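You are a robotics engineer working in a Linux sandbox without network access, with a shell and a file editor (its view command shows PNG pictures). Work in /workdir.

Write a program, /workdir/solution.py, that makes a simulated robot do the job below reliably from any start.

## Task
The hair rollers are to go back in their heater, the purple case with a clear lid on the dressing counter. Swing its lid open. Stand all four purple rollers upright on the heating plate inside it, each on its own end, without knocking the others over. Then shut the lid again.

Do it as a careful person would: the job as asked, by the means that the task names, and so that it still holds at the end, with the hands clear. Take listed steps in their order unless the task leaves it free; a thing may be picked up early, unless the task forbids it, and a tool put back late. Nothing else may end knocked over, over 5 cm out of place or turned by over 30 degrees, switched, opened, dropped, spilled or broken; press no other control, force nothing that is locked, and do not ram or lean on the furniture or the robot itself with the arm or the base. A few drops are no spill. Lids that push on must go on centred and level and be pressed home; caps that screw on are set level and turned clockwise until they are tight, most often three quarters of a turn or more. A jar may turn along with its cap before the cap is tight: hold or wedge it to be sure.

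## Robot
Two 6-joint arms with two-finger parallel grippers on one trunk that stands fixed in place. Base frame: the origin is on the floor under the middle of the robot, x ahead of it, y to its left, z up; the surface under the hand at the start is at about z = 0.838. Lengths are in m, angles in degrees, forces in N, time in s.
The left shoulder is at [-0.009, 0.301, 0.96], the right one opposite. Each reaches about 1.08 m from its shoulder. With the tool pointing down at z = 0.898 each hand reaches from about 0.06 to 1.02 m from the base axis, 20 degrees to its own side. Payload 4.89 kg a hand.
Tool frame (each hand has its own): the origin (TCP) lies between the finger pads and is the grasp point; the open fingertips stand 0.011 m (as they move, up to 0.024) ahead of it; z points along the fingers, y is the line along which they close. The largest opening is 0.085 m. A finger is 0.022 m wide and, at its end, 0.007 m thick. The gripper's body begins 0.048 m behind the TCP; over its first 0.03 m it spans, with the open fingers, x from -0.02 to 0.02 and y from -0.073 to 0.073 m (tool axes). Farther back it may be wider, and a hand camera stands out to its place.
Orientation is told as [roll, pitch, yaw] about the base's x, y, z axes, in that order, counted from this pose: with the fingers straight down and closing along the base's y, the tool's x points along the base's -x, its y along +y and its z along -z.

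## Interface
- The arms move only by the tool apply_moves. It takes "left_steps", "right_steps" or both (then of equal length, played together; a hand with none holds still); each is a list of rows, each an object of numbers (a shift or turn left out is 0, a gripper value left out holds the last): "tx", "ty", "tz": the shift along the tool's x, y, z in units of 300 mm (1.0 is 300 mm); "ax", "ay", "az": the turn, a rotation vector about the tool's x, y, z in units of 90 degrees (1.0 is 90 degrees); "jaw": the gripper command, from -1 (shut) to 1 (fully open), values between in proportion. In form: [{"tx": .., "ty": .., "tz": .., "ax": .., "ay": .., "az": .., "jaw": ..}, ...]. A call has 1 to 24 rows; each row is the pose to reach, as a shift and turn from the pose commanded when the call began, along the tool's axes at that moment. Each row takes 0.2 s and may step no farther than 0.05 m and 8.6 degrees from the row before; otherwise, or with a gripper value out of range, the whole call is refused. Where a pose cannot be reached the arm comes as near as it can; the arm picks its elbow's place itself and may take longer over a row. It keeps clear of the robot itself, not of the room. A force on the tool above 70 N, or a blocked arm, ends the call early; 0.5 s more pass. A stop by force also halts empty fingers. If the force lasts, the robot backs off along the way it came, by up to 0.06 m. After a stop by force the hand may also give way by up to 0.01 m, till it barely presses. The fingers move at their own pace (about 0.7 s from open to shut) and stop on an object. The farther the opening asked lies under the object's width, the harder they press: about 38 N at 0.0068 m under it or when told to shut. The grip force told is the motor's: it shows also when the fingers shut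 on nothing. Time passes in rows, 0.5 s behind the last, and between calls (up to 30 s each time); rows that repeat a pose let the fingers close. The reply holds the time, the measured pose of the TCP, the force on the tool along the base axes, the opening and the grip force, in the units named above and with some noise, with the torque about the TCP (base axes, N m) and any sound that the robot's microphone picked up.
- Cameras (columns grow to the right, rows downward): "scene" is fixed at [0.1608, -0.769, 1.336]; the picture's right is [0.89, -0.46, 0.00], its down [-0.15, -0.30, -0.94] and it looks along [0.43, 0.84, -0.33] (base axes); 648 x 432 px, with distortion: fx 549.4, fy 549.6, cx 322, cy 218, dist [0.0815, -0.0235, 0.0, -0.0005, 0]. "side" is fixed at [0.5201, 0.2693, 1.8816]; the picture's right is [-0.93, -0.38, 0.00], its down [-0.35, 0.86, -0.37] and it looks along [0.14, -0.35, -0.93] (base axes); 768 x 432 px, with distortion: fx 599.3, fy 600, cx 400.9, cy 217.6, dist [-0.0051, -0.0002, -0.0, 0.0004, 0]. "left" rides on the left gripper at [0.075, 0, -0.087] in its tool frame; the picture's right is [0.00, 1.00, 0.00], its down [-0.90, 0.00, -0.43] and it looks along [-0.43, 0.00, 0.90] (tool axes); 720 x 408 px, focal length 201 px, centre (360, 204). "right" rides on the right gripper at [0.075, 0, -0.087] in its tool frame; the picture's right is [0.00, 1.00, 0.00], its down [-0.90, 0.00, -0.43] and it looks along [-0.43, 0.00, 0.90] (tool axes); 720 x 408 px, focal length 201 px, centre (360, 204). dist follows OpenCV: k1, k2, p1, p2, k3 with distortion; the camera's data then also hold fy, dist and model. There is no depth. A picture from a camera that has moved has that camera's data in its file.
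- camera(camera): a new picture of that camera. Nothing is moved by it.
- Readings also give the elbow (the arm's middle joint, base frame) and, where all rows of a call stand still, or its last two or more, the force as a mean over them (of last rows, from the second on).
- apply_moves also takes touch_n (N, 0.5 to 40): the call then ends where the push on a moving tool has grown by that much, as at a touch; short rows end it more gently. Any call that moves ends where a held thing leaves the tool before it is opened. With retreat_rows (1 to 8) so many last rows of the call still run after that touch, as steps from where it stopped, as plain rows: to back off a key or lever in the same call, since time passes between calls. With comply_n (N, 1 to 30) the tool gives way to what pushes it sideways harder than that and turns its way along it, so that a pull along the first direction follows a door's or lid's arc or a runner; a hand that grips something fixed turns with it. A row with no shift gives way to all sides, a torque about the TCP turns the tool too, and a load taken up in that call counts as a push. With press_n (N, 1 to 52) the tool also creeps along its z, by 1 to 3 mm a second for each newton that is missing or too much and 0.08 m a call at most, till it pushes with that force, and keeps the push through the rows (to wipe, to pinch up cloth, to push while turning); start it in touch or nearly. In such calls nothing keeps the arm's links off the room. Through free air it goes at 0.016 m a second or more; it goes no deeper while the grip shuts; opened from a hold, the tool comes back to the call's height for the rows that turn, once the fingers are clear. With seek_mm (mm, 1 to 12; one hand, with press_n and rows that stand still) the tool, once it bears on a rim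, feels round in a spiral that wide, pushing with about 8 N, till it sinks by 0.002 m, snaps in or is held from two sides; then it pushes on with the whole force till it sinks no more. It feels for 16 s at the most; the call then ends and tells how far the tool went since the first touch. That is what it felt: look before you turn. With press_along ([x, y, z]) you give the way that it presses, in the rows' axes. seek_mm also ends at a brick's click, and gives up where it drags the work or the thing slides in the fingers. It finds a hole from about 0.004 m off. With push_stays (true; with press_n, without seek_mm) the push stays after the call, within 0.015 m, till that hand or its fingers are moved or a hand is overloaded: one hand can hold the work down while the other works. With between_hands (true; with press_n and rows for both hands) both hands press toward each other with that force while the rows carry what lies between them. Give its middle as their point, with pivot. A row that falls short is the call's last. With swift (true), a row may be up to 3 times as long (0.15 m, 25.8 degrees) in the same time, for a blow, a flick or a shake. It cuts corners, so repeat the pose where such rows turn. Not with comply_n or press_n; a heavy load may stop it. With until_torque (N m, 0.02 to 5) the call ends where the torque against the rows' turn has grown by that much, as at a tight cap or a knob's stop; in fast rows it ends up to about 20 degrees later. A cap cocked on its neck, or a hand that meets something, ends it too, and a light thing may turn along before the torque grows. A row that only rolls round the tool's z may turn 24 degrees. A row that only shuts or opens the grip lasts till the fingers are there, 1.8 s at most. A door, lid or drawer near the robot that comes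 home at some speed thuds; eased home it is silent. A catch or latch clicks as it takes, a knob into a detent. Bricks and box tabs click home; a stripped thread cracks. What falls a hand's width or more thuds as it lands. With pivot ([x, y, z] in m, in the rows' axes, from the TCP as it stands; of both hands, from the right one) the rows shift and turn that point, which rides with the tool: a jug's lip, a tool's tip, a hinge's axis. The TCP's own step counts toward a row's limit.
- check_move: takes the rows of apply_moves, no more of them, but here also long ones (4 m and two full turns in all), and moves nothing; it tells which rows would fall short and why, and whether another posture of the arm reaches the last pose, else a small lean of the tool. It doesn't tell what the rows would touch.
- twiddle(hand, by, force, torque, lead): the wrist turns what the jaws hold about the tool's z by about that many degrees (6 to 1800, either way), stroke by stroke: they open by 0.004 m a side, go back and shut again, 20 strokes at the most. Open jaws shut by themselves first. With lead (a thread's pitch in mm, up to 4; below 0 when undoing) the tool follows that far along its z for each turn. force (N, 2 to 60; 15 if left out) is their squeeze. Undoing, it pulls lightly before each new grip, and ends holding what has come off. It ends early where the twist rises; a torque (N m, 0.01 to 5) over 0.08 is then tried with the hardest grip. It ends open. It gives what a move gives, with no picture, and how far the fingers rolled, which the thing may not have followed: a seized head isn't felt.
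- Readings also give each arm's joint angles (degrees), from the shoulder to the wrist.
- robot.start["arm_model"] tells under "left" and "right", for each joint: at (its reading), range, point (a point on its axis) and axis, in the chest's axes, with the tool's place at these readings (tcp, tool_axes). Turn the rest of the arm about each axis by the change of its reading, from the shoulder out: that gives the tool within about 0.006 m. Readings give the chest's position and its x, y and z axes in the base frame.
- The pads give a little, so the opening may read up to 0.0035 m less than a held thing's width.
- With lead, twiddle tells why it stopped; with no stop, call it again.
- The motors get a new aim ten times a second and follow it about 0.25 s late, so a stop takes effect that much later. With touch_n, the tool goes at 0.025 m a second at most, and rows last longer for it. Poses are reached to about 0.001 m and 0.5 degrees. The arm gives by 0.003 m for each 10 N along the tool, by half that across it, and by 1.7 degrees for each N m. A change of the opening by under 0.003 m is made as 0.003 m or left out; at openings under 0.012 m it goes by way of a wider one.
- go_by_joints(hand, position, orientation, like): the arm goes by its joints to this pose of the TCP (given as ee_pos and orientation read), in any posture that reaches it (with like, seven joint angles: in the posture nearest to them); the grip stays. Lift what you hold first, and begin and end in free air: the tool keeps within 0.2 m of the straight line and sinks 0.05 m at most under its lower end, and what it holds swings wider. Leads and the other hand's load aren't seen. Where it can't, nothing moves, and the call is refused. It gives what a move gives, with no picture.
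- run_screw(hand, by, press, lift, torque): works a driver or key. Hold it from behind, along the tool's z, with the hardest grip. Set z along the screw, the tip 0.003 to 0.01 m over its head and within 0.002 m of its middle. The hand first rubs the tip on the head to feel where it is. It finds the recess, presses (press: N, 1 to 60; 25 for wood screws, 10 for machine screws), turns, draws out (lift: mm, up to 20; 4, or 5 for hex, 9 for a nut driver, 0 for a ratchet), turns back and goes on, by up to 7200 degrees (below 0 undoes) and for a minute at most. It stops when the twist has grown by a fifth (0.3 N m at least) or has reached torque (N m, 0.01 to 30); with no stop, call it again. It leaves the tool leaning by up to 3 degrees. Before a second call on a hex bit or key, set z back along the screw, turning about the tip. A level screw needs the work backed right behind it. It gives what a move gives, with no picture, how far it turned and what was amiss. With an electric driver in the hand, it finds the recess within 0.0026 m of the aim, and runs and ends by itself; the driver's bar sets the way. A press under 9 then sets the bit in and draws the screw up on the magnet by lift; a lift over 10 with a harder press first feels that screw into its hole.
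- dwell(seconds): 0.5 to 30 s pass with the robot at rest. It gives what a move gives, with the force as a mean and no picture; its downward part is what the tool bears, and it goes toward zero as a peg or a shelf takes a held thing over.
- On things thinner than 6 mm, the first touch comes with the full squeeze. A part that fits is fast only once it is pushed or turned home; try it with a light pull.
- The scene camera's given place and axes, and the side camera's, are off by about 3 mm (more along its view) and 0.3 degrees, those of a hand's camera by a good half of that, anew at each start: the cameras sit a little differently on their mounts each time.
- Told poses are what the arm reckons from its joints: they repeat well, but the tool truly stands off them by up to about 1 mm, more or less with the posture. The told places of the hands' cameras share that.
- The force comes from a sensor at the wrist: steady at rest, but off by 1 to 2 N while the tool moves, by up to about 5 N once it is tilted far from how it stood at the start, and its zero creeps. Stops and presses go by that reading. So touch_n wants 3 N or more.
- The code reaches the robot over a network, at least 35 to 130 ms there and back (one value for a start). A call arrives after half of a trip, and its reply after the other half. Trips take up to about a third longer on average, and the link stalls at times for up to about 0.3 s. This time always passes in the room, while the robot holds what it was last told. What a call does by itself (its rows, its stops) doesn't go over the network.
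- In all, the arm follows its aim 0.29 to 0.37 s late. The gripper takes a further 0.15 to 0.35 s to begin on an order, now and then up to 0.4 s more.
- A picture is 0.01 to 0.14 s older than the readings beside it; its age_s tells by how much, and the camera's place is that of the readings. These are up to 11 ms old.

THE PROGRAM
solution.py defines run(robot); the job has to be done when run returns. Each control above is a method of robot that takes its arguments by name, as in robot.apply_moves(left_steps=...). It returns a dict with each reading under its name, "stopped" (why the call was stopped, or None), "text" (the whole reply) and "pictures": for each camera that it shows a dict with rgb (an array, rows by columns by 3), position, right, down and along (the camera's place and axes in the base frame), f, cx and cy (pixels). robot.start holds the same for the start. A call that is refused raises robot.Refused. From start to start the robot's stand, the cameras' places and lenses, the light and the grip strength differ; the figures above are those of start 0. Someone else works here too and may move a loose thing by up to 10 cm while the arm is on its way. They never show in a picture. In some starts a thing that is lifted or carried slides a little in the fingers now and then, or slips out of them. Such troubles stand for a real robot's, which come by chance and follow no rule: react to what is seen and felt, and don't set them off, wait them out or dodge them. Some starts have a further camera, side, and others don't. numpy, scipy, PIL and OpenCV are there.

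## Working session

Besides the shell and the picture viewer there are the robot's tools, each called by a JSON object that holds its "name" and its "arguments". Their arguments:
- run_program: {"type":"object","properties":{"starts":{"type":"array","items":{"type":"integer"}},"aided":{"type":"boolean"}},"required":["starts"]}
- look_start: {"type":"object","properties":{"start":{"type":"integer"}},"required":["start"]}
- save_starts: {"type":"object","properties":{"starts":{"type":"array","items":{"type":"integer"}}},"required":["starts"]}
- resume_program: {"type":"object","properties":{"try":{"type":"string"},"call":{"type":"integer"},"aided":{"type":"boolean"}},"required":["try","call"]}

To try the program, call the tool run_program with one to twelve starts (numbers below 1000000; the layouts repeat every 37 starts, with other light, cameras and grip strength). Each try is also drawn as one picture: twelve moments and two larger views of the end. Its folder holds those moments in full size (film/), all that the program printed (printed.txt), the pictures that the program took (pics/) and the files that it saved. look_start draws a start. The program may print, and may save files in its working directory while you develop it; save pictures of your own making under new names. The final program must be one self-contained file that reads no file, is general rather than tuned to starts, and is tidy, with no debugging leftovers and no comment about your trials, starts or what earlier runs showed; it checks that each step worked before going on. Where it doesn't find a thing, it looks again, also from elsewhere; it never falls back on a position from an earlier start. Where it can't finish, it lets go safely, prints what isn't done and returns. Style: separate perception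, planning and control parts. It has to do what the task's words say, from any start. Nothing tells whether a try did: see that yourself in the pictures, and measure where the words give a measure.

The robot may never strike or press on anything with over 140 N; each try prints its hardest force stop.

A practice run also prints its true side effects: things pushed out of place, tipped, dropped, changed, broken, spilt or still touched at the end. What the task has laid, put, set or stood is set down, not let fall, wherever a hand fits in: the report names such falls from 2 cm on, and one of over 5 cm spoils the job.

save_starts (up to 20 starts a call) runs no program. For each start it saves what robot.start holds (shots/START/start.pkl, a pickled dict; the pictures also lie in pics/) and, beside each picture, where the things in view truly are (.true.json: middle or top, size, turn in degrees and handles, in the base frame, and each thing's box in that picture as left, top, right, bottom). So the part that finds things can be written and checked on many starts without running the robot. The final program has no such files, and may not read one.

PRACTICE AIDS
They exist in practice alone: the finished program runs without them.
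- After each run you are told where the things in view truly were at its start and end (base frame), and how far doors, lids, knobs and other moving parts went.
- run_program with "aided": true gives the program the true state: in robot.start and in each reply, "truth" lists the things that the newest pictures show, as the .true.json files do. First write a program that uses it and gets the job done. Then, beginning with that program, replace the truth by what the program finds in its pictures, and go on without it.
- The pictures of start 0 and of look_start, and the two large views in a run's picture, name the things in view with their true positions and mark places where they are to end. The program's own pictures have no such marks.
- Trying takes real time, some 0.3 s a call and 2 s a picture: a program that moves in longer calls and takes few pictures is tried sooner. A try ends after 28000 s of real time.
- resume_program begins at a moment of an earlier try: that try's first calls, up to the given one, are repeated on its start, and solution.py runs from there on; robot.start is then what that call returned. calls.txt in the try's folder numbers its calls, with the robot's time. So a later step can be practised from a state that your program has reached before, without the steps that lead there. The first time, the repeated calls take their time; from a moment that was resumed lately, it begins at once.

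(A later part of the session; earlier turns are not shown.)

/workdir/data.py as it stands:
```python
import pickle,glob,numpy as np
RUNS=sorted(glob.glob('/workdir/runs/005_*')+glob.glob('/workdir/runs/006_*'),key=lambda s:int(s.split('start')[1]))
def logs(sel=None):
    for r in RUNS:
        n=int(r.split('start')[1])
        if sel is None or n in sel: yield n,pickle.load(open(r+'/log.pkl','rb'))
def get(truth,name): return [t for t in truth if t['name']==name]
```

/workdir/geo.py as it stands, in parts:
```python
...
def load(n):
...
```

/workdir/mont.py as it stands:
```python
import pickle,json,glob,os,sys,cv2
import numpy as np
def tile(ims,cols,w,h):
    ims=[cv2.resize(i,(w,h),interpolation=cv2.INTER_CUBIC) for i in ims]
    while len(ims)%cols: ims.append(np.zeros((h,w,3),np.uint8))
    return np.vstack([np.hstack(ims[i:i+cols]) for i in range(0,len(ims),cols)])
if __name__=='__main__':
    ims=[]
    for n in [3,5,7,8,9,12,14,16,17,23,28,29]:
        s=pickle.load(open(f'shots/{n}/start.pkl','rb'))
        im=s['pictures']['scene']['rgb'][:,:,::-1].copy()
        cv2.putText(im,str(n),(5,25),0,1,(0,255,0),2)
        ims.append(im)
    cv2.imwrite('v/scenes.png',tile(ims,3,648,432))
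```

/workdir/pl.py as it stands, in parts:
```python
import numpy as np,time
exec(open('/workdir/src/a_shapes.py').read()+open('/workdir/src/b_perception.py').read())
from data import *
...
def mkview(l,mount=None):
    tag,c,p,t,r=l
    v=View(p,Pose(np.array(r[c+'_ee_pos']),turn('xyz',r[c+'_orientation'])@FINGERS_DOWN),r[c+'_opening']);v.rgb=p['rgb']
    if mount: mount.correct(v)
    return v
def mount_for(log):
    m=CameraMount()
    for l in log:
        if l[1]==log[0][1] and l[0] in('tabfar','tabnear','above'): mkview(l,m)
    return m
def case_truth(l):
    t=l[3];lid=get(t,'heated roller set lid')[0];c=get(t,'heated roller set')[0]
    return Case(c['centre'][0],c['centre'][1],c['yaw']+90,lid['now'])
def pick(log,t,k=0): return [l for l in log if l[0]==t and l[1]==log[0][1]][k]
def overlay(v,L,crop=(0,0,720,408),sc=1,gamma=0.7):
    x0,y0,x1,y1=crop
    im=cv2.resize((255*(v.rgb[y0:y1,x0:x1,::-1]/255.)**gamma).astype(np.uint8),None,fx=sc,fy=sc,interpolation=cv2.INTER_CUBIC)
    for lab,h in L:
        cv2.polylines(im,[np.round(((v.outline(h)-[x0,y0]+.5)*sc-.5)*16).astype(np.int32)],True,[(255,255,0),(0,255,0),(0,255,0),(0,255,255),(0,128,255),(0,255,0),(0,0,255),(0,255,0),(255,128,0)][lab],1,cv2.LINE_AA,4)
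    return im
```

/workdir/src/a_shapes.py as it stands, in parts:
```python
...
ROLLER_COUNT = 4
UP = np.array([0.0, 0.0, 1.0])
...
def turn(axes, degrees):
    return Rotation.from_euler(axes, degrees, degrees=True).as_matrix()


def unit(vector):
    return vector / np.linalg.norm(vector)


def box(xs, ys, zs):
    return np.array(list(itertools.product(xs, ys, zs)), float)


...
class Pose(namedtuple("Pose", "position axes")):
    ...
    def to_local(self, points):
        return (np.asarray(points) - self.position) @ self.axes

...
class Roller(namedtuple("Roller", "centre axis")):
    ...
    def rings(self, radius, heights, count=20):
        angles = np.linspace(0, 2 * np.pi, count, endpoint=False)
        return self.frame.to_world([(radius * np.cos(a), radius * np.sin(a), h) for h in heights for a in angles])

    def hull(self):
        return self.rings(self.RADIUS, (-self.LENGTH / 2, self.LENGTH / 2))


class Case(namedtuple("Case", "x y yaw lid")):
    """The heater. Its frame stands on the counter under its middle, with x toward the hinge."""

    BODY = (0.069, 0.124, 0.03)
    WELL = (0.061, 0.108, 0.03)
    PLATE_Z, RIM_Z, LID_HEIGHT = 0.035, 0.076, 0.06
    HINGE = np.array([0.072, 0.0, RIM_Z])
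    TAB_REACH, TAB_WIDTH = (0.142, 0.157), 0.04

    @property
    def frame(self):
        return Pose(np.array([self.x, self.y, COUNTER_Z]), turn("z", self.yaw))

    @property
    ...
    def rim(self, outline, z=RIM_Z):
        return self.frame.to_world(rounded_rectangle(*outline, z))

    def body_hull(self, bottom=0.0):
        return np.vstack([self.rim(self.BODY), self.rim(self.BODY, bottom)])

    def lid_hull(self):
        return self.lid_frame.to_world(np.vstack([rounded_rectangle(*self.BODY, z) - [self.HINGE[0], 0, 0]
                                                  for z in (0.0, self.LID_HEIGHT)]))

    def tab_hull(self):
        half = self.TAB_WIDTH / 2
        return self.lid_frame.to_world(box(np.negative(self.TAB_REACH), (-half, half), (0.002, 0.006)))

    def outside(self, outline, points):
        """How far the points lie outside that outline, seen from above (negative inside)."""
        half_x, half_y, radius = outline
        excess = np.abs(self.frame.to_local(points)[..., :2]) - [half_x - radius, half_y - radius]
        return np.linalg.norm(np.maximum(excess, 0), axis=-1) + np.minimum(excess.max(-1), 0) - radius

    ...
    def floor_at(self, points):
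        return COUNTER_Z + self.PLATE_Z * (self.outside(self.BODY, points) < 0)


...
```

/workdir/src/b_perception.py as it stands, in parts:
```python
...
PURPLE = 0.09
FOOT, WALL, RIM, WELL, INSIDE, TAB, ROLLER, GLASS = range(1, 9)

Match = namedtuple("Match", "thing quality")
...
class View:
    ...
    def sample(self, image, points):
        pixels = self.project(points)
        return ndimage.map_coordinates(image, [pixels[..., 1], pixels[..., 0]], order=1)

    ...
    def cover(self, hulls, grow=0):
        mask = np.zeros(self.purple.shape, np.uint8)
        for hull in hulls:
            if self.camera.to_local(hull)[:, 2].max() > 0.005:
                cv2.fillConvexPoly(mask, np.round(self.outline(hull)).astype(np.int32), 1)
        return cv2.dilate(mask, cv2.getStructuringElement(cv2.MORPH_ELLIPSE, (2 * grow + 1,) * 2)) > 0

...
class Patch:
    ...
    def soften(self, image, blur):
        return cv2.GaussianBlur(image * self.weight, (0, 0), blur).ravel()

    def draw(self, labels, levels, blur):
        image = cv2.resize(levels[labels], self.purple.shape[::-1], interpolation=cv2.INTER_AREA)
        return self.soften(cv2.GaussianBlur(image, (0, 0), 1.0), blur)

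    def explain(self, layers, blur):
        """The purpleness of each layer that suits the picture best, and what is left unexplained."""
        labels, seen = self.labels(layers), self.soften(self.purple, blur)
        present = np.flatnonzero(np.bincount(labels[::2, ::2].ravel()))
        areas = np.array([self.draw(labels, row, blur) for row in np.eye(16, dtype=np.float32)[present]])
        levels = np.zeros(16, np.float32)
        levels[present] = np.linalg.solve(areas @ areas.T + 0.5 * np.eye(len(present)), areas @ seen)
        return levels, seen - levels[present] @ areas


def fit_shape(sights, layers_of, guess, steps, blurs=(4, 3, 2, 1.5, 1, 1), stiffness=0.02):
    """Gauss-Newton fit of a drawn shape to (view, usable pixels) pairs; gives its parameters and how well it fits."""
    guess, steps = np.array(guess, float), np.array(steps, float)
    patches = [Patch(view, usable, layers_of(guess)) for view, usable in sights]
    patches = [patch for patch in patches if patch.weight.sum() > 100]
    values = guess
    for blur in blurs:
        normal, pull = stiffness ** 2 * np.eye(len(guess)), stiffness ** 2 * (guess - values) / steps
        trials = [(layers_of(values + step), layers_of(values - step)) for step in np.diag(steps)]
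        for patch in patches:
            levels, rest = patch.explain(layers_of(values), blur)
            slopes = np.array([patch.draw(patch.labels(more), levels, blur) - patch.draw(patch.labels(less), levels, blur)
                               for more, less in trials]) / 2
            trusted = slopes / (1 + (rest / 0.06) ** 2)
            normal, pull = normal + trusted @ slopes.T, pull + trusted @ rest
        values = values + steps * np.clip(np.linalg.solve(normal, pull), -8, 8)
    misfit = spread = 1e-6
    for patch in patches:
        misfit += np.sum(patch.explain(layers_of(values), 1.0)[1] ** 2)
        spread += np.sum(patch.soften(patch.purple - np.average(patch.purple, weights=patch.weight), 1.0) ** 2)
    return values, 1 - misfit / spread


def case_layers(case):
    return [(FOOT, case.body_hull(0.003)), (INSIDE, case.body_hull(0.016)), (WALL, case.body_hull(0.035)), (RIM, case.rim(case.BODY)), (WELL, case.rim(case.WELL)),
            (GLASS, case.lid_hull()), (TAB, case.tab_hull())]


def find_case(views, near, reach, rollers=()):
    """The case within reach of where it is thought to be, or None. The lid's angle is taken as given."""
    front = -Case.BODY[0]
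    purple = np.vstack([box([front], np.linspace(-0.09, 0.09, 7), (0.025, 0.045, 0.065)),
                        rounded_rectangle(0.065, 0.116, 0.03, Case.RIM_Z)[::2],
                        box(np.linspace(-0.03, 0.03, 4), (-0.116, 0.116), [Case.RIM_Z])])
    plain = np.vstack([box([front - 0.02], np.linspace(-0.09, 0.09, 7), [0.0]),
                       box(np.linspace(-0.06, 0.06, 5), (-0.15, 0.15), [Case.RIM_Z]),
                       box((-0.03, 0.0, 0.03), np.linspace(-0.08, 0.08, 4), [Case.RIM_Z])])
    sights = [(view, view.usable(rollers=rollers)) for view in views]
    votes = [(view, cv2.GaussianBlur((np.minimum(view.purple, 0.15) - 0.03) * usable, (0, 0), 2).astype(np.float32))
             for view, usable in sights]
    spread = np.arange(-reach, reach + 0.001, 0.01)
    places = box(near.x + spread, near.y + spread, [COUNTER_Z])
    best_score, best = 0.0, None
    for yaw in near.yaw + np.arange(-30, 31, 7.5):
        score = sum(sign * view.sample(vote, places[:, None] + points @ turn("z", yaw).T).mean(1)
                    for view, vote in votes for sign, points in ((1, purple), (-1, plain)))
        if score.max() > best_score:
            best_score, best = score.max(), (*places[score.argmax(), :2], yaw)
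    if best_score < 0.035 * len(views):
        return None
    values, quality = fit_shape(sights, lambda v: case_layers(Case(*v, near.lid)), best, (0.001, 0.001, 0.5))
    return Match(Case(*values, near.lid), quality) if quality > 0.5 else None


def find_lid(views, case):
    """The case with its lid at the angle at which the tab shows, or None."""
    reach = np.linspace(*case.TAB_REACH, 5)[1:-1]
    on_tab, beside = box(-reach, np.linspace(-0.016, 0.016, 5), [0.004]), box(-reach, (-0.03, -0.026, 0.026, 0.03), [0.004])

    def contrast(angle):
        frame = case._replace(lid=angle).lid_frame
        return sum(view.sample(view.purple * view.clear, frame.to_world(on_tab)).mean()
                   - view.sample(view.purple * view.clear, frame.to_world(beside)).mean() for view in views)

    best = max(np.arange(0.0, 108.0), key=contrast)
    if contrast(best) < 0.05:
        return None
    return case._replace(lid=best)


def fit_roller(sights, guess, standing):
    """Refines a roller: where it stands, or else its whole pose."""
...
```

```bash
cd /workdir; python3 - <<'E'
s=open('src/a_shapes.py').read()
s=s.replace('''    BODY = (0.069, 0.124, 0.03)
    WELL = (0.061, 0.108, 0.03)
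    PLATE_Z, RIM_Z, LID_HEIGHT = 0.035, 0.076, 0.06''','''    BODY, TOP, WELL = (0.069, 0.124, 0.03), (0.0665, 0.1235, 0.03), (0.0617, 0.108, 0.03)
    PLATE_Z, RIM_Z, LID_HEIGHT = 0.035, 0.076, 0.05''')
s=s.replace("np.vstack([self.rim(self.BODY), self.rim(self.BODY, bottom)])","np.vstack([self.rim(self.TOP), self.rim(self.BODY, self.RIM_Z - 0.006), self.rim(self.BODY, bottom)])")
open('src/a_shapes.py','w').write(s)
s=open('src/b_perception.py').read()
s=s.replace("FOOT, WALL, RIM, WELL, INSIDE, TAB, ROLLER, GLASS","FOOT, SKIRT, WALL, RIM, WELL, TAB, ROLLER, GLASS")
s=s.replace('''    return [(FOOT, case.body_hull(0.003)), (INSIDE, case.body_hull(0.016)), (WALL, case.body_hull(0.035)), (RIM, case.rim(case.BODY)), (WELL, case.rim(case.WELL)),
            (GLASS, case.lid_hull()), (TAB, case.tab_hull())]''','''    return [(FOOT, case.body_hull(0.003)), (SKIRT, case.body_hull(0.016)), (WALL, case.body_hull(0.035)),
            (RIM, case.rim(case.TOP)), (WELL, case.rim(case.WELL)), (GLASS, case.lid_hull()), (TAB, case.tab_hull())]''')
s=s.replace('''    values, quality = fit_shape(sights, lambda v: case_layers(Case(*v, near.lid)), best, (0.001, 0.001, 0.5))
''','''    contents = Case(*best, near.lid).rim((0.048, 0.095, 0.02))
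    sights = [(view, usable & ~view.cover([contents])) for view, usable in sights]
    values, quality = fit_shape(sights, lambda v: case_layers(Case(*v, near.lid)), best, (0.001, 0.001, 0.5))
''')
s=s.replace('''    return case._replace(lid=best)
''','''    (angle,), quality = fit_shape([(view, view.clear) for view in views],
                                  lambda v: case_layers(case._replace(lid=v[0])), [best], [0.5], blurs=(1.5, 1, 1))
    return case._replace(lid=angle)
''')
s+='''def roller_guesses(sights, case, places):
    """For each way of standing or lying, the place at which the most unexplained purple speaks for a roller."""
    votes = [(view, (np.clip((view.purple - PURPLE) / 0.03, -2, 1) * usable).astype(np.float32))
             for view, usable in sights]
    lying = [(turn("z", yaw)[:, 0], Roller.RADIUS) for yaw in range(0, 180, 15)]
    floors = np.c_[places, case.floor_at(np.c_[places, np.zeros(len(places))])]
    guesses = []
    for axis, height in [(UP, Roller.LENGTH / 2)] + lying:
        centres = floors + height * UP
        centres = centres[sum(view.sample(vote, centres) for view, vote in votes) >= 0]
        body = Roller(np.zeros(3), axis).rings(0.011, np.linspace(-0.027, 0.027, 5), count=6)
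        centres = centres[sum(view.sample(vote, centres[:, None] + body[::4]).mean(1) for view, vote in votes) > 0]
        if len(centres):
            score = sum(view.sample(vote, centres[:, None] + body).mean(1) for view, vote in votes) / len(votes)
            guesses.append(Match(Roller(centres[score.argmax()], axis), score.max()))
    return guesses


def find_rollers(views, case, low, high, ignore=()):
    """The rollers whose middles lie in that rectangle, standing or not."""
    places = box(np.arange(low[0], high[0], 0.004), np.arange(low[1], high[1], 0.004), [0.0])
    places = places[(case.outside(case.BODY, places) > 0.01) | (case.outside(case.WELL, places) < -0.01), :2]
    found, rejected = [], list(ignore)
    for _ in range(ROLLER_COUNT + 2):
        sights = [(view, view.usable(case, found + rejected)) for view in views]
        guesses = [guess for guess in roller_guesses(sights, case, places) if guess.quality > 0.25]
        if not guesses:
            break
        matches = [fit_roller(sights, guess.thing, standing=True) for guess in guesses if guess.thing.tilt < 1]
        best = max(guesses, key=lambda guess: guess.quality)
        print('   ',[(g.thing.centre*1000,round(g.thing.tilt),round(g.quality,2)) for g in (guesses[0],max(guesses[1:]+[guesses[0]._replace(quality=0)],key=lambda g:g.quality))],[round(m.quality,2) for m in matches]) if DEBUG else 0
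        match=fit_roller(sights,best.thing,best.thing.tilt<1)
        (found if match.quality>0.5 else rejected).append(match.thing)
        QS.append(match.quality)
    return found

DEBUG=0;QS=[]
'''
open('src/b_perception.py','w').write(s)
E
python3 t12.py 2>/dev/null
cat > t16.py <<'E'
from pl import *
import pl
out={}
for n,log in logs():
    m=mount_for(log);cs=case_truth(pick(log,'well'))
    for name,tags,inside in [('survey+above',[('survey',0),('above',0)],0),('above+pre',[('above',0),('pre',0)],0),('pre',[('pre',0)],0),('well',[('well',1)],1),('well+tab',[('well',1),('opentab',0)],1)]:
        ls=[pick(log,*t) for t in tags];vs=[mkview(l,m) for l in ls]
        T=np.array([t['centre'] for l in ls for t in get(l[3],'heated roller')])
        t0=time.time();QS.clear()
        rs=find_rollers(vs,cs,(cs.x-0.07,cs.y-0.12) if inside else (0.3,-0.5),(cs.x+0.07,cs.y+0.12) if inside else (0.75,0.5));dt=time.time()-t0
        E=[np.r_[(r.centre-T[np.linalg.norm(T-r.centre,axis=1).argmin()])*1000,r.tilt,q,dt] for r,q in zip(rs,QS)]
        if len(rs)!=4 or len(QS)!=4 or np.abs(E)[:,:4].max()>5: print(n,name,len(rs),np.array(QS),[e for e in E if np.abs(e[:4]).max()>5])
        out.setdefault(name,[]).extend(E)
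for k,v in out.items(): print(k,'mean',np.nanmean(v,0),'sd',np.nanstd(v,0),'min',np.nanmin(v,0),'max',np.nanmax(v,0))
E
python3 t16.py
```

```text
survey mean [ 1.56 -0.56  0.36  0.92  0.14] sd [0.86 0.75 0.36 0.01 0.02] min [ 0.   -2.35 -0.13  0.91  0.11] max [3.13 0.6  1.21 0.93 0.18] nan 0
top mean [ 0.64 -0.53  0.03  0.83  0.19] sd [0.58 0.64 0.16 0.01 0.03] min [-0.22 -1.85 -0.25  0.82  0.14] max [1.86 0.21 0.28 0.85 0.23] nan 0
far mean [ 0.51 -0.74  1.13  0.9   0.16] sd [0.52 0.64 0.41 0.01 0.02] min [-0.21 -2.06  0.49  0.89  0.13] max [1.74 0.08 2.   0.91 0.2 ] nan 0
top+far mean [ 1.06 -0.59  0.24  0.87  0.3 ] sd [0.62 0.6  0.18 0.01 0.04] min [ 0.17 -1.91 -0.05  0.86  0.23] max [2.43 0.09 0.55 0.88 0.39] nan 0
near mean [ 1.38 -1.01  1.42  0.88  0.2 ] sd [0.86 0.89 0.61 0.01 0.02] min [ 0.31 -2.55  0.56  0.86  0.15] max [2.59 0.38 2.53 0.89 0.22] nan 0
well mean [ 1.97 -0.19  0.55  0.86  0.26] sd [1.85 0.74 0.5  0.04 0.04] min [-1.48 -1.84 -0.23  0.8   0.21] max [3.87 0.62 1.35 0.92 0.32] nan 0
well4 mean [ 2.27 -0.19 -0.02  0.7   0.26] sd [1.49 0.77 0.37 0.03 0.03] min [-1.95 -1.44 -0.85  0.68  0.2 ] max [4.23 1.2  0.75 0.8  0.3 ] nan 0
carry mean [ 0.93 -1.2   0.2   0.69  0.75] sd [0.33 0.9  0.24 0.02 0.13] min [ 0.44 -2.54 -0.31  0.65  0.52] max [1.63 0.   0.49 0.74 0.91] nan 0
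L-top mean [0.67] sd [0.8] min [-0.18] max [2.83] nan 0
L-open mean [1.03] sd [1.63] min [-2.47] max [3.36] nan 0
L-opentab mean [1.12] sd [2.42] min [-2.14] max [6.21] nan 0
L-end mean [2.69] sd [0.82] min [0.94] max [4.6] nan 0
1 well 4 [0.84 0.85 0.62 0.88] [array([ 11.7 ,   6.81, -12.61,  73.76,   0.85,   0.21])]
8 above+pre 4 [0.93 0.89 0.87 0.88] [array([ 11.49,  19.56, -16.21,  63.9 ,   0.89,   1.59])]
9 above+pre 4 [0.91 0.8  0.92 0.91] [array([ 16.59,  14.75, -20.76,  76.12,   0.8 ,   1.57])]
13 above+pre 4 [0.87 0.87 0.87 0.88] [array([ 12.81,  22.81, -19.48,  67.41,   0.87,   1.57])]
survey+above mean [ 0.28 -0.57  0.    0.    0.94  0.97] sd [0.6  0.72 0.   0.   0.02 0.08] min [-0.77 -2.26  0.    0.    0.89  0.87] max [1.66 0.64 0.   0.   0.97 1.1 ]
above+pre mean [ 1.09  0.96 -1.18  4.32  0.91  1.49] sd [ 3.33  4.79  4.58 16.79  0.03  0.13] min [ -0.82  -1.78 -20.76   0.     0.8    1.21] max [16.59 22.81  0.   76.12  0.96  1.62]
pre mean [ 0.28 -0.21  0.    0.    0.91  1.09] sd [0.63 0.81 0.   0.   0.03 0.14] min [-1.17 -2.29  0.    0.    0.83  0.81] max [1.61 1.91 0.   0.   0.95 1.36]
well mean [ 0.83 -0.5  -0.26  1.54  0.86  0.17] sd [ 1.77  1.46  1.8  10.54  0.1   0.02] min [ -1.2   -2.6  -12.61   0.     0.62   0.14] max [11.7   6.81  0.   73.76  0.99  0.21]
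well+tab mean [ 0.8  -0.51  0.    0.    0.87  0.3 ] sd [0.5  1.   0.   0.   0.11 0.02] min [-0.09 -2.59  0.    0.    0.57  0.24] max [2.42 1.21 0.   0.   0.98 0.33]
```

```bash
cd /workdir; python3 - <<'E'
s=open('src/b_perception.py').read()
a=s.index("    def explain(self");b=s.index("def fit_shape")
s=s[:a]+'''    def compare(self, layers, blur, trials=()):
        """What the drawing leaves unexplained when each layer is given the purpleness that suits it best,
        and how the drawing changes between each pair of trial drawings."""
        labels, seen = self.labels(layers), self.soften(self.purple, blur)
        present = np.flatnonzero(np.bincount(labels[::2, ::2].ravel()))
        areas = np.array([self.draw(labels, row, blur) for row in np.eye(16, dtype=np.float32)[present]])
        to_levels = np.linalg.solve(areas @ areas.T + 0.5 * np.eye(len(present)), areas).astype(np.float32)
        levels = np.zeros(16, np.float32)
        levels[present] = to_levels @ seen
        slopes = np.array([self.draw(self.labels(more), levels, blur) - self.draw(self.labels(less), levels, blur)
                           for more, less in trials]).reshape(len(trials), len(seen)) / 2
        return seen - levels[present] @ areas, slopes - slopes @ to_levels.T @ areas


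'''+s[b:]
s=s.replace('''            levels, rest = patch.explain(layers_of(values), blur)
            slopes = np.array([patch.draw(patch.labels(more), levels, blur) - patch.draw(patch.labels(less), levels, blur)
                               for more, less in trials]) / 2
''','''            rest, slopes = patch.compare(layers_of(values), blur, trials)
''').replace("patch.explain(layers_of(values), 1.0)[1]","patch.compare(layers_of(values), 1.0)[0]")
open('src/b_perception.py','w').write(s)
E
python3 t12.py 2>/dev/null | grep -v "^L-"
cat > t13.py <<'E'
from pl import *
ims=[]
for n,log in logs():
    m=mount_for(log)
    l=pick(log,'well');tr=case_truth(l);v=mkview(l,m)
    r=find_case([v],tr._replace(x=tr.x+0.043,y=tr.y-0.056,yaw=4),0.12)
    r2=fit_shape([(v,v.clear)],lambda p:case_layers(Case(*p,tr.lid)),tr[:3],(0.001,0.001,0.5),blurs=(1,)*8)
    e=(np.array(r.thing)-tr)[:3]*[1000,1000,1];print(n,e,(r2[0]-tr[:3])*[1000,1000,1],r.quality,r2[1],tr)
    if n in(3,8,11):
        ims.append(overlay(v,case_layers(tr),(220,125,520,275),3));v.rgb=cv2.applyColorMap((v.purple*v.clear*1100).astype(np.uint8),cv2.COLORMAP_TURBO)[:,:,::-1]
        ims.append(overlay(v,case_layers(tr),(220,125,520,275),3,1))
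cv2.imwrite('v/c.png',tile(ims,2,900,450))
E
python3 t13.py
```

```text
survey mean [ 1.5  -0.57  0.41  0.92  0.14] sd [0.94 0.74 0.34 0.01 0.01] min [-0.27 -2.32 -0.13  0.91  0.12] max [3.09 0.58 1.23 0.93 0.17] nan 0
top mean [ 0.5  -0.52  0.03  0.83  0.2 ] sd [0.64 0.63 0.17 0.01 0.02] min [-0.44 -1.82 -0.28  0.82  0.17] max [1.86 0.22 0.23 0.85 0.23] nan 0
far mean [ 2.21 -0.79  0.79  0.91  0.17] sd [0.75 0.61 0.36 0.01 0.02] min [ 0.91 -2.06  0.33  0.89  0.15] max [3.59 0.05 1.49 0.91 0.21] nan 0
top+far mean [ 1.   -0.59  0.25  0.87  0.34] sd [0.68 0.61 0.21 0.01 0.04] min [ 0.   -1.91 -0.07  0.86  0.28] max [2.5  0.1  0.53 0.88 0.43] nan 0
near mean [ 2.49 -1.16  1.08  0.88  0.22] sd [0.54 0.84 0.56 0.01 0.03] min [ 1.62 -2.83  0.14  0.86  0.17] max [3.22 0.19 1.97 0.89 0.27] nan 0
well mean [ 0.04 -0.19  0.38  0.91  0.3 ] sd [0.73 0.68 0.29 0.01 0.03] min [-1.64 -1.66 -0.22  0.88  0.23] max [1.03 0.59 0.79 0.92 0.35] nan 0
well4 mean [-0.68 -0.13  0.31  0.76  0.29] sd [0.61 0.7  0.32 0.02 0.03] min [-2.01 -1.28 -0.2   0.74  0.22] max [0.48 1.05 0.81 0.8  0.33] nan 0
carry mean [ 0.76 -1.18  0.2   0.69  0.88] sd [0.35 0.89 0.24 0.02 0.12] min [ 0.29 -2.53 -0.33  0.65  0.65] max [1.58 0.03 0.46 0.74 1.07] nan 0
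1 [0.22 0.22 0.77] [0.09 0.22 0.72] 0.9038838 0.90033394 Case(x=0.85, y=0.03, yaw=0.0, lid=98.8)
2 [0.54 0.49 0.05] [-0.33  0.41 -0.26] 0.908889 0.91261387 Case(x=0.851, y=-0.021, yaw=0.0, lid=98.6)
3 [ 0.49 -0.47  0.68] [-0.5  -0.51  0.47] 0.90914553 0.9141971 Case(x=0.8, y=-0.02, yaw=0.0, lid=98.7)
4 [-0.69 -0.98  0.45] [-0.75 -0.99  0.46] 0.9126778 0.9135814 Case(x=0.85, y=-0.07, yaw=0.0, lid=99.0)
6 [0.48 0.35 0.28] [-0.18  0.36  0.08] 0.91638863 0.9202235 Case(x=0.851, y=-0.021, yaw=0.0, lid=99.9)
7 [0.91 0.16 0.46] [0.3  0.11 0.28] 0.9042707 0.90906113 Case(x=0.801, y=-0.02, yaw=0.0, lid=99.6)
8 [ 0.33 -0.73  0.63] [-0.32 -0.8   0.34] 0.90480673 0.9077277 Case(x=0.85, y=-0.07, yaw=0.0, lid=99.6)
9 [-0.31 -1.68  0.54] [-0.66 -1.65  0.52] 0.9188497 0.91883636 Case(x=0.85, y=0.031, yaw=0.0, lid=100.3)
10 [-0.53 -0.13 -0.22] [-0.63 -0.11 -0.21] 0.91862035 0.9202458 Case(x=0.85, y=-0.02, yaw=0.0, lid=99.9)
11 [1.08 0.59 0.65] [0.73 0.54 0.57] 0.88850486 0.8905648 Case(x=0.8, y=-0.02, yaw=0.0, lid=100.3)
12 [-1.55  0.54 -0.01] [-1.49  0.5  -0.01] 0.91054785 0.9164097 Case(x=0.85, y=-0.07, yaw=0.0, lid=99.1)
13 [-0.04 -0.68  0.29] [-0.96 -0.68  0.31] 0.88478315 0.8841676 Case(x=0.85, y=0.03, yaw=0.0, lid=99.4)
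```

View /workdir/v/c.png

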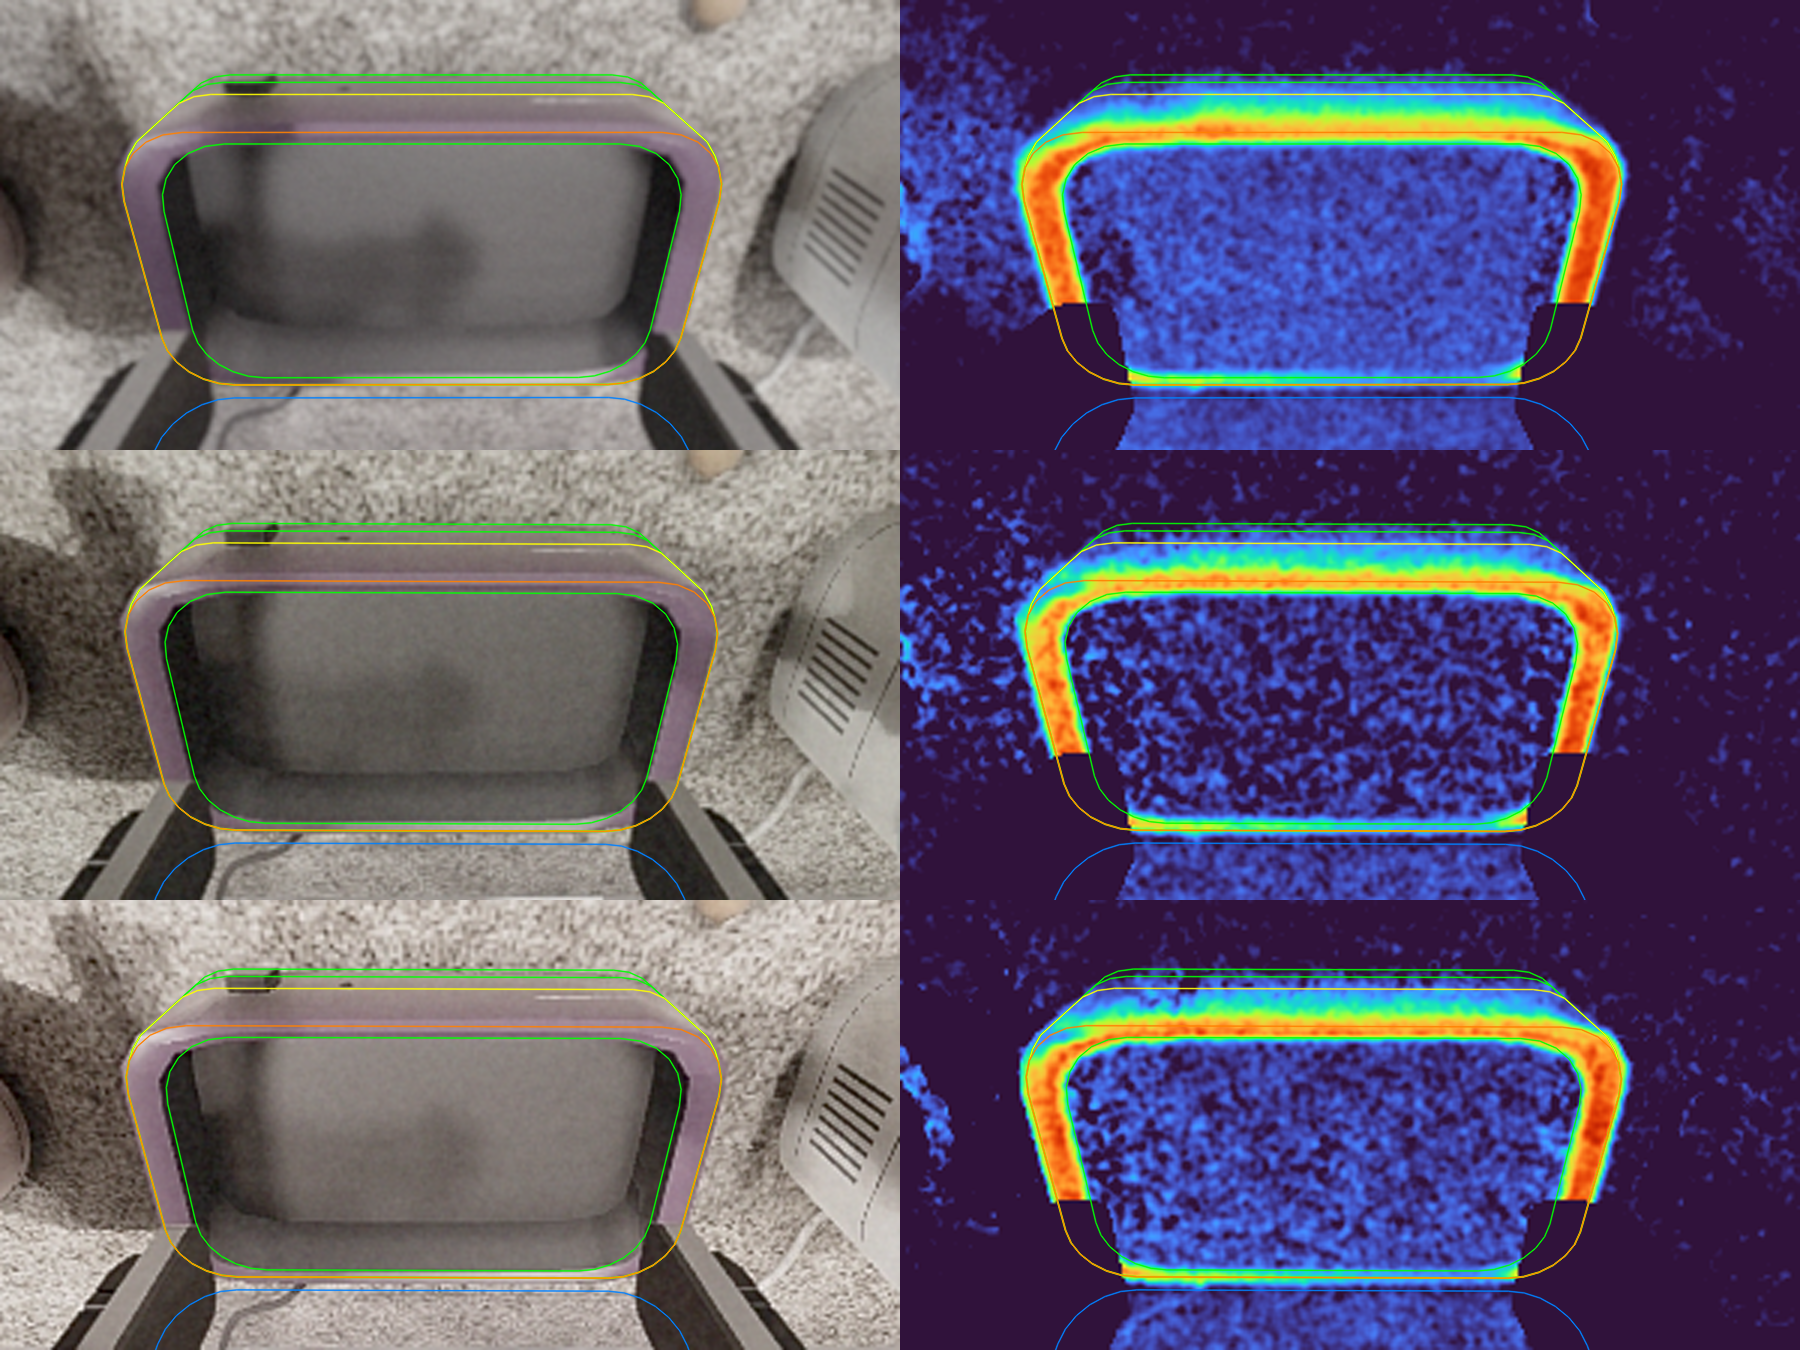

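```bash
cd /workdir; python3 - <<'E'
s=open('src/b_perception.py').read()
a=s.index("def find_rollers")
s=s[:a]+'''def best_roller(sights, case, guess):
    """The roller near the guess: a standing one, unless a tilted one explains the pictures clearly better."""
    tilted = fit_roller(sights, guess, standing=False)
    foot = tilted.thing.centre
    standing = fit_roller(sights, Roller.standing(foot[0], foot[1], case.floor_at(foot)), standing=True)
    return tilted if 1 - tilted.quality < 0.6 * (1 - standing.quality) else standing


def find_rollers(views, case, low, high, ignore=()):
    """The rollers whose middles lie in that rectangle, standing or not."""
    places = box(np.arange(low[0], high[0], 0.004), np.arange(low[1], high[1], 0.004), [0.0])
    places = places[(case.outside(case.BODY, places) > 0.01) | (case.outside(case.WELL, places) < -0.01), :2]

    def sights_without(others):
        return [(view, view.usable(case, [*ignore, *others])) for view in views]

    candidates = []
    for _ in range(ROLLER_COUNT + 2):
        sights = sights_without(candidates)
        guess = roller_guess(sights, case, places)
        if guess is None:
            break
        candidates.append(fit_roller(sights, guess, standing=guess.tilt < 1).thing)
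    found = []
    for index, candidate in enumerate(candidates):
        match = best_roller(sights_without(candidates[:index] + candidates[index + 1:]), case, candidate)
        candidates[index] = match.thing
        if match.quality > 0.7:
            found.append(match.thing)
        QS.append(match.quality)
    return found


def find_held_roller(view, case, expected, others):
    """The roller between the fingers; it can have slid along the pads or turned between them."""
    along_pads = view.tool.axes[:, [0, 2]]

    def roller_of(values):
        swing = Rotation.from_rotvec(view.tool.axes[:, 1] * values[2], degrees=True)
        return Roller(expected.centre + along_pads @ values[:2], swing.apply(expected.axis))

    values, quality = fit_shape([(view, view.usable(case, others))], lambda v: [(ROLLER, roller_of(v).hull())],
                                np.zeros(3), (0.001, 0.001, 1.5), stiffness=0.05)
    return Match(roller_of(values), quality)

QS=[]
'''
s=s.replace('''def roller_guesses(sights, case, places):
    """For each way of standing or lying, the place at which the most unexplained purple speaks for a roller."""''','''def roller_guess(sights, case, places):
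    """The standing or lying roller for which the most purple speaks, or None."""''')
s=s.replace('''            guesses.append(Match(Roller(centres[score.argmax()], axis), score.max()))
    return guesses
''','''            guesses.append(Match(Roller(centres[score.argmax()], axis), score.max() + 0.1 * axis[2]))
    best = max(guesses, key=lambda guess: guess.quality, default=None)
    return best.thing if best and best.quality > 0.3 else None
''')
open('src/b_perception.py','w').write(s)
E
python3 t16.py
cat > t17.py <<'E'
from pl import *
out={}
for n,log in logs():
    m=mount_for(log);cs=case_truth(pick(log,'well'))
    for k in range(4):
      for name,t in [('held',('held',k)),('lift',('carry',3*k)),('over',('carry',3*k+1)),('low',('carry',3*k+2))]:
        l=pick(log,*t);v=mkview(l,m);T=[np.array(t['centre']) for t in get(l[3],'heated roller')];T.sort(key=lambda c:np.linalg.norm(c-v.tool.position))
        r=find_held_roller(v,cs,Roller(T[0],UP),[Roller(c,UP) for c in T[1:]])
        out.setdefault(name,[]).append(np.r_[(r.thing.centre-T[0])*1000,np.degrees(r.thing.axis[0]),r.quality])
        if name=='lift':
            r2=find_held_roller(v,cs,Roller(T[0]+[0.003,0,0.008],unit(np.array([0.15,0,1]))),[Roller(c,UP) for c in T[1:]])
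            out.setdefault('lift-off',[]).append(np.r_[(r2.thing.centre-T[0])*1000,np.degrees(r2.thing.axis[0]),r2.quality])
for k,v in out.items(): print(k,'mean',np.nanmean(v,0),'sd',np.nanstd(v,0),'min',np.nanmin(v,0),'max',np.nanmax(v,0))
E
python3 t17.py
```

```text
1 pre 4 [0.94 0.96 0.92 0.9 ] [array([ 5.49,  9.96, -6.04,  7.9 ,  0.96,  1.46])]
2 above+pre 4 [0.96 0.92 0.9  0.92] [array([ 5.1 ,  4.63, -6.54,  3.03,  0.96,  1.92])]
2 pre 4 [0.92 0.97 0.97 0.87] [array([  9.08,   8.97, -10.47,  10.64,   0.97,   1.58]), array([ 7.41, 14.12, -8.08,  7.5 ,  0.97,  1.58])]
3 pre 4 [0.97 0.96 0.87 0.85] [array([ 9.02,  8.23, -9.68,  9.91,  0.97,  1.4 ]), array([ 5.88, 10.26, -6.3 ,  5.99,  0.96,  1.4 ])]
4 above+pre 4 [0.93 0.96 0.89 0.89] [array([ 4.73,  3.72, -6.38,  3.33,  0.96,  2.03])]
4 pre 4 [0.97 0.97 0.89 0.85] [array([ 6.61, 13.09, -8.5 ,  6.68,  0.97,  1.23]), array([  8.62,   7.79, -10.  ,  11.06,   0.97,   1.23])]
6 pre 4 [0.97 0.97 0.91 0.87] [array([10.22,  9.1 , -9.83, 11.4 ,  0.97,  1.33]), array([ 8.31, 14.4 , -7.98,  6.14,  0.97,  1.33])]
7 above+pre 4 [0.97 0.94 0.92 0.94] [array([ 5.4 ,  4.34, -5.65,  2.73,  0.97,  1.96])]
7 pre 4 [0.94 0.98 0.97 0.9 ] [array([ 9.42,  8.49, -9.29, 11.1 ,  0.98,  1.58]), array([ 5.73, 10.44, -5.77,  8.16,  0.97,  1.58])]
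8 pre 4 [0.97 0.97 0.88 0.83] [array([ 8.48,  7.11, -9.37,  8.93,  0.97,  1.43]), array([ 6.91, 12.08, -8.32,  4.48,  0.97,  1.43])]
9 pre 4 [0.96 0.95 0.92 0.89] [array([ 8.47,  7.84, -9.41,  9.66,  0.96,  1.26]), array([ 5.97, 10.85, -7.07,  9.63,  0.95,  1.26])]
10 pre 4 [0.98 0.97 0.9  0.87] [array([ 8.4 ,  7.69, -8.41, 10.09,  0.98,  1.32]), array([ 7.71, 13.69, -6.86,  8.24,  0.97,  1.32])]
11 pre 4 [0.97 0.98 0.93 0.85] [array([ 3.53,  9.38, -4.08,  5.53,  0.97,  1.44]), array([ 7.4 ,  8.07, -7.6 , 10.76,  0.98,  1.44])]
12 pre 4 [0.9  0.97 0.97 0.86] [array([ 8.27,  8.26, -9.39,  9.78,  0.97,  1.04]), array([ 6.73, 13.92, -7.42,  7.58,  0.97,  1.04])]
13 pre 4 [0.94 0.93 0.88 0.84] [array([ 7.65, 13.85, -9.66,  7.59,  0.94,  1.08]), array([ 11.  ,  10.12, -12.33,   6.83,   0.93,   1.08])]
survey+above mean [ 0.3  -0.57  0.    0.    0.94  1.22] sd [0.6  0.72 0.   0.   0.02 0.15] min [-0.76 -2.27  0.    0.    0.89  0.99] max [1.66 0.63 0.   0.   0.97 1.44]
above+pre mean [ 0.59 -0.03 -0.39  0.19  0.92  1.82] sd [1.28 1.35 1.5  0.74 0.03 0.17] min [-0.74 -2.55 -6.54  0.    0.87  1.44] max [5.4  4.63 0.   3.33 0.97 2.03]
pre mean [ 3.78  4.92 -4.    4.07  0.92  1.34] sd [3.92 5.46 4.35 4.45 0.05 0.16] min [ -0.95  -0.97 -12.33   0.     0.83   1.04] max [11.   14.4   0.   11.4   0.98  1.58]
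well mean [ 0.56 -0.62  0.    0.    0.94  0.3 ] sd [0.82 1.01 0.   0.   0.04 0.03] min [-1.45 -2.55  0.    0.    0.84  0.24] max [2.42 1.23 0.   0.   0.98 0.33]
well+tab mean [ 0.79 -0.52  0.    0.    0.93  0.53] sd [0.5  1.01 0.   0.   0.04 0.06] min [ 0.01 -2.61  0.    0.    0.85  0.41] max [2.46 1.22 0.   0.   0.98 0.62]
held mean [ 2.41  0.   -1.83  0.53  0.89] sd [0.52 0.01 0.72 1.14 0.05] min [ 1.14 -0.03 -3.71 -3.23  0.74] max [3.59 0.02 0.24 2.94 0.96]
lift mean [ 3.62  0.   -4.05 -0.2   0.94] sd [1.46 0.02 2.27 1.79 0.04] min [ 1.37 -0.05 -8.79 -4.26  0.83] max [6.5  0.03 0.11 4.43 0.98]
lift-off mean [ 3.52 -0.   -1.8   4.04  0.92] sd [1.92 0.03 2.59 1.21 0.04] min [-2.8  -0.07 -4.8   0.6   0.82] max [5.54 0.04 6.97 6.59 0.97]
over mean [-0.46 -0.   -0.95 -0.09  0.8 ] sd [0.69 0.   0.7  1.26 0.03] min [-1.7  -0.01 -2.33 -2.12  0.72] max [0.87 0.01 0.95 2.5  0.85]
low mean [-0.4  -0.   -0.95  0.17  0.73] sd [1.01 0.   0.69 0.87 0.07] min [-2.65 -0.01 -2.19 -1.55  0.6 ] max [1.95 0.01 1.16 1.89 0.84]
```

```bash
cd /workdir; cat > t18.py <<'E'
from pl import *
out={}
for n,log in logs():
    m=mount_for(log);cs=case_truth(pick(log,'well'))
    for name,t in [('above',('above',0)),('pre',('pre',0)),('lift',('carry',0)),('well',('well',1))]:
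        l=pick(log,*t);v=mkview(l,m);T=[np.array(t['centre']) for t in get(l[3],'heated roller')];T.sort(key=lambda c:np.linalg.norm(c-v.tool.position))
        def model(p):
            r=Roller(T[0]+[p[3],p[4],0],UP);h=0.032
            return [(ROLLER,r.rings(p[0],(-h,h))),(ROLLER,r.rings(p[1],(h-0.003,h))),(ROLLER,r.rings(p[1],(-h,0.003-h)))]
        x,q=fit_shape([(v,v.usable(cs,[Roller(c,UP) for c in T[1:]]))],model,[0.013,0.015,0,0,0],[0.0005]*5)
        out.setdefault(name,[]).append(np.r_[x*1000,q])
for k,v in out.items(): print(k,'mean',np.nanmean(v,0),'sd',np.nanstd(v,0))
E
python3 t18.py
```

```text
above mean [13.58 14.23  0.   -0.15 -0.54  0.97] sd [0.16 0.18 0.   0.51 0.5  0.01]
pre mean [13.6  14.22  0.   -0.41 -0.34  0.89] sd [0.15 0.27 0.   0.73 0.31 0.02]
lift mean [12.88 14.21  0.   -0.5  -0.05  0.99] sd [0.17 0.28 0.   0.49 0.45 0.01]
well mean [15.09 15.33  0.    1.12 -0.38  0.94] sd [0.22 0.26 0.   0.53 0.86 0.05]
```

```bash
cd /workdir; cat > t19.py <<'E'
from pl import *
for n,log in logs([1,7,13]):
    d={}
    for l in log:
        if l[1]!=log[0][1]: continue
        v=mkview(l);d.setdefault(l[0],[]).append(v.tool.to_local(v.camera.position)*1000)
    A=np.vstack(list(d.values()));m=np.median(A,0);print(n,m,A.std(0),{k:np.abs(np.array(v)-m).max().round(1).item() for k,v in d.items()})
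    print({l[4]['stopped'] for l in log})
print(pick(log,'down')[4]['text'])
E
python3 t19.py; grep -n "STOP [a-zA-Z]" runs/006_start13/trace.txt | grep -v None | cut -c1-330 | head; python3 -c "
import pickle;s=pickle.load(open('shots/0/start.pkl','rb'));print(s['arm_model']['right']);print(s.keys())"
```

```text
1 [ 74.8   -0.2  -87.21] [0.18 0.18 0.22] {'survey': 0.1, 'tabtop': 0.1, 'tabfar': 0.3, 'tabnear': 0.4, 'tabheld': 0.4, 'open20': 0.3, 'open40': 0.1, 'open60': 0.1, 'open80': 0.0, 'open90': 0.3, 'open100': 0.2, 'opened': 0.5, 'well': 0.5, 'above': 0.5, 'pre': 0.3, 'held': 0.3, 'carry': 0.5, 'down': 0.4, 'placed': 0.5, 'opentab': 0.5, 'shut90': 0.1, 'shut70': 0.2, 'shut50': 0.0, 'shut30': 0.2, 'shut10': 0.1, 'shut3': 0.4, 'shut': 0.5, 'end': 0.2}
{None, "stopped in row 8 (left hand): the force on the tool changed by as much as was asked; the commanded pose now lies on the row's line, as far along as the tool got", "stopped in row 3 (left hand): the force on the tool changed by as much as was asked; the commanded pose now lies on the row's line, as far along as the tool got"}
7 [ 74.5    1.1  -86.83] [0.16 0.17 0.24] {'survey': 0.4, 'tabtop': 0.3, 'tabfar': 0.4, 'tabnear': 0.5, 'tabheld': 0.4, 'open50': 0.3, 'open100': 0.1, 'opened': 0.4, 'well': 0.4, 'above': 0.5, 'pre': 0.3, 'held': 0.2, 'carry': 0.3, 'down': 0.4, 'placed': 0.3, 'opentab': 0.2, 'shut50': 0.1, 'shut3': 0.2, 'shut': 0.2, 'end': 0.5}
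{None, "stopped in row 6 (right hand): the force on the tool changed by as much as was asked; the commanded pose now lies on the row's line, as far along as the tool got", "stopped in row 8 (right hand): the force on the tool changed by as much as was asked; the commanded pose now lies on the row's line, as far along as the tool got", "stopped in row 7 (right hand): the force on the tool changed by as much as was asked; the commanded pose now lies on the row's line, as far along as the tool got"}
13 [ 75.31   0.47 -87.45] [0.23 0.23 0.27] {'survey': 0.4, 'tabtop': 0.3, 'tabfar': 0.7, 'tabnear': 0.4, 'tabheld': 0.4, 'open50': 0.1, 'open100': 0.4, 'opened': 0.5, 'well': 0.5, 'above': 0.4, 'pre': 0.4, 'held': 0.3, 'carry': 0.8, 'down': 0.3, 'placed': 0.5, 'opentab': 0.3, 'shut50': 0.4, 'shut3': 0.1, 'shut': 0.1, 'end': 0.5}
{None, "stopped in row 9 (left hand): the force on the tool changed by as much as was asked; the commanded pose now lies on the row's line, as far along as the tool got", "stopped in row 8 (left hand): the force on the tool changed by as much as was asked; the commanded pose now lies on the row's line, as far along as the tool got", "stopped in row 2 (left hand): the force on the tool changed by as much as was asked; the commanded pose now lies on the row's line, as far along as the tool got"}
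clock: 43.4
left_ee_pos: [0.8714, -0.0389, 0.9245]
left_orientation: [0.0, -20.0, 0.1]
left_force: [0.2, 0.1, 1.1]
left_ft_torque: [-0.03, 0.01, 0.02]
left_opening: 0.03
left_finger_force: 40.0
left_joint angles: [23.3, 59.8, 0.0, 38.0, 116.4, 97.8, 22.1]
left_elbow: [0.395, 0.269, 1.1739]
right_ee_pos: [0.4996, -0.3301, 1.2196]
right_orientation: [-0.2, -0.1, 29.8]
right_force: [0.0, 0.2, -0.4]
right_ft_torque: [-0.04, -0.01, 0.0]
right_opening: 0.0851
right_finger_force: 0.1
right_joint angles: [-5.7, -7.5, 0.0, 85.7, 78.3, 90.1, -35.5]
right_elbow: [0.0051, -0.4071, 1.381]
left joints allow a turn about the tool's z of: [190.0, -150.0]
chest position: [-0.0001, 0.0001, 0.9598]
chest axes: [[1.0, 0.0, 0.0], [0.0, 1.0, 0.0], [0.0, 0.0, 1.0]]
stopped in row 8 (left hand): the force on the tool changed by as much as was asked; the commanded pose now lies on the row's line, as far along as the tool got
36:left t 43.4 [0.8714, -0.0389, 0.9245] [0.0, -20.0, 0.1] F [0.2, 0.1, 1.1] T [-0.03, 0.01, 0.02] op 0.03 40.0 J [23.3, 59.8, 0.0, 38.0, 116.4, 97.8, 22.1] STOP stopped in row 8 (left hand): the force on the tool changed by as much as was asked; the commanded pose now lies on the row's line, as far along as the tool got [] [99.
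54:left t 63.4 [0.8713, 0.0528, 0.9239] [0.0, -20.0, 0.1] F [0.0, -0.1, 0.8] T [-0.01, -0.03, 0.04] op 0.03 39.3 J [17.3, 51.5, 0.0, 54.2, 124.9, 95.8, 16.4] STOP stopped in row 9 (left hand): the force on the tool changed by as much as was asked; the commanded pose now lies on the row's line, as far along as the tool got [] [99
72:left t 84.2 [0.8233, 0.0067, 0.9239] [0.0, -20.0, -0.1] F [0.3, -0.1, 0.6] T [0.01, -0.01, 0.03] op 0.03 39.2 J [21.6, 48.4, 0.0, 59.9, 127.1, 97.2, 20.3] STOP stopped in row 8 (left hand): the force on the tool changed by as much as was asked; the commanded pose now lies on the row's line, as far along as the tool got [] [99
90:left t 105.2 [0.8229, 0.0991, 0.9249] [-0.1, -20.1, -0.1] F [-0.5, -0.1, 0.9] T [0.01, -0.04, 0.02] op 0.03 39.3 J [15.0, 42.2, 0.0, 71.2, 132.9, 95.0, 14.0] STOP stopped in row 8 (left hand): the force on the tool changed by as much as was asked; the commanded pose now lies on the row's line, as far along as the tool got [] 
108:left t 125.2 [0.7517, 0.0301, 0.9369] [0.0, -44.3, -0.1] F [-3.1, -0.7, 0.9] T [0.38, -0.05, 0.39] op 0.04 39.7 J [24.8, 38.1, 0.0, 91.7, 171.3, 107.0, 18.3] STOP stopped in row 2 (left hand): the force on the tool changed by as much as was asked; the commanded pose now lies on the row's line, as far along as the tool got []
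{'at': [13.92, -8.52, 0.0, 85.44, 77.11, 89.94, 13.84], 'range': [[-170.0, 170.0], [-95.0, 112.0], [0.0, 0.0], [2.0, 164.0], [-66.0, 273.0], [-170.0, 170.0], [-175.0, 175.0]], 'point': [[0.06, -0.42, 0.0], [0.0268, -0.2861, 0.0], [0.0268, -0.2861, 0.0], [-0.0028, -0.4284, 0.4203], [0.3678, -0.3365, 0.509], [0.3373, -0.2132, 0.509], [0.4346, -0.189, 0.4093]], 'axis': [[0.0, 0.0, 1.0], [-0.2405, 0.9706, 0.0], [0.0, 0.0, 0.0], [-0.2405, 0.9706, 0.0], [0.2405, -0.9706, 0.0], [-0.9706, -0.2405, -0.0034], [0.003, 0.0019, -1.0]], 'slides': [False, False, False, False, False, False, False], 'tcp': [0.4351, -0.1887, 0.2673], 'tool_axes': [[-1.0, -0.0013, -0.003], [-0.0013, 1.0, 0.0019], [0.003, 0.0019, -1.0]]}
dict_keys(['stopped', 'text', 'clock', 'left_ee_pos', 'left_orientation', 'left_force', 'left_ft_torque', 'left_opening', 'left_finger_force', 'left_joint angles', 'left_elbow', 'right_ee_pos', 'right_orientation', 'right_force', 'right_ft_torque', 'right_opening', 'right_finger_force', 'right_joint angles', 'right_elbow', 'chest position', 'chest axes', 'pictures', 'arm_model'])
```

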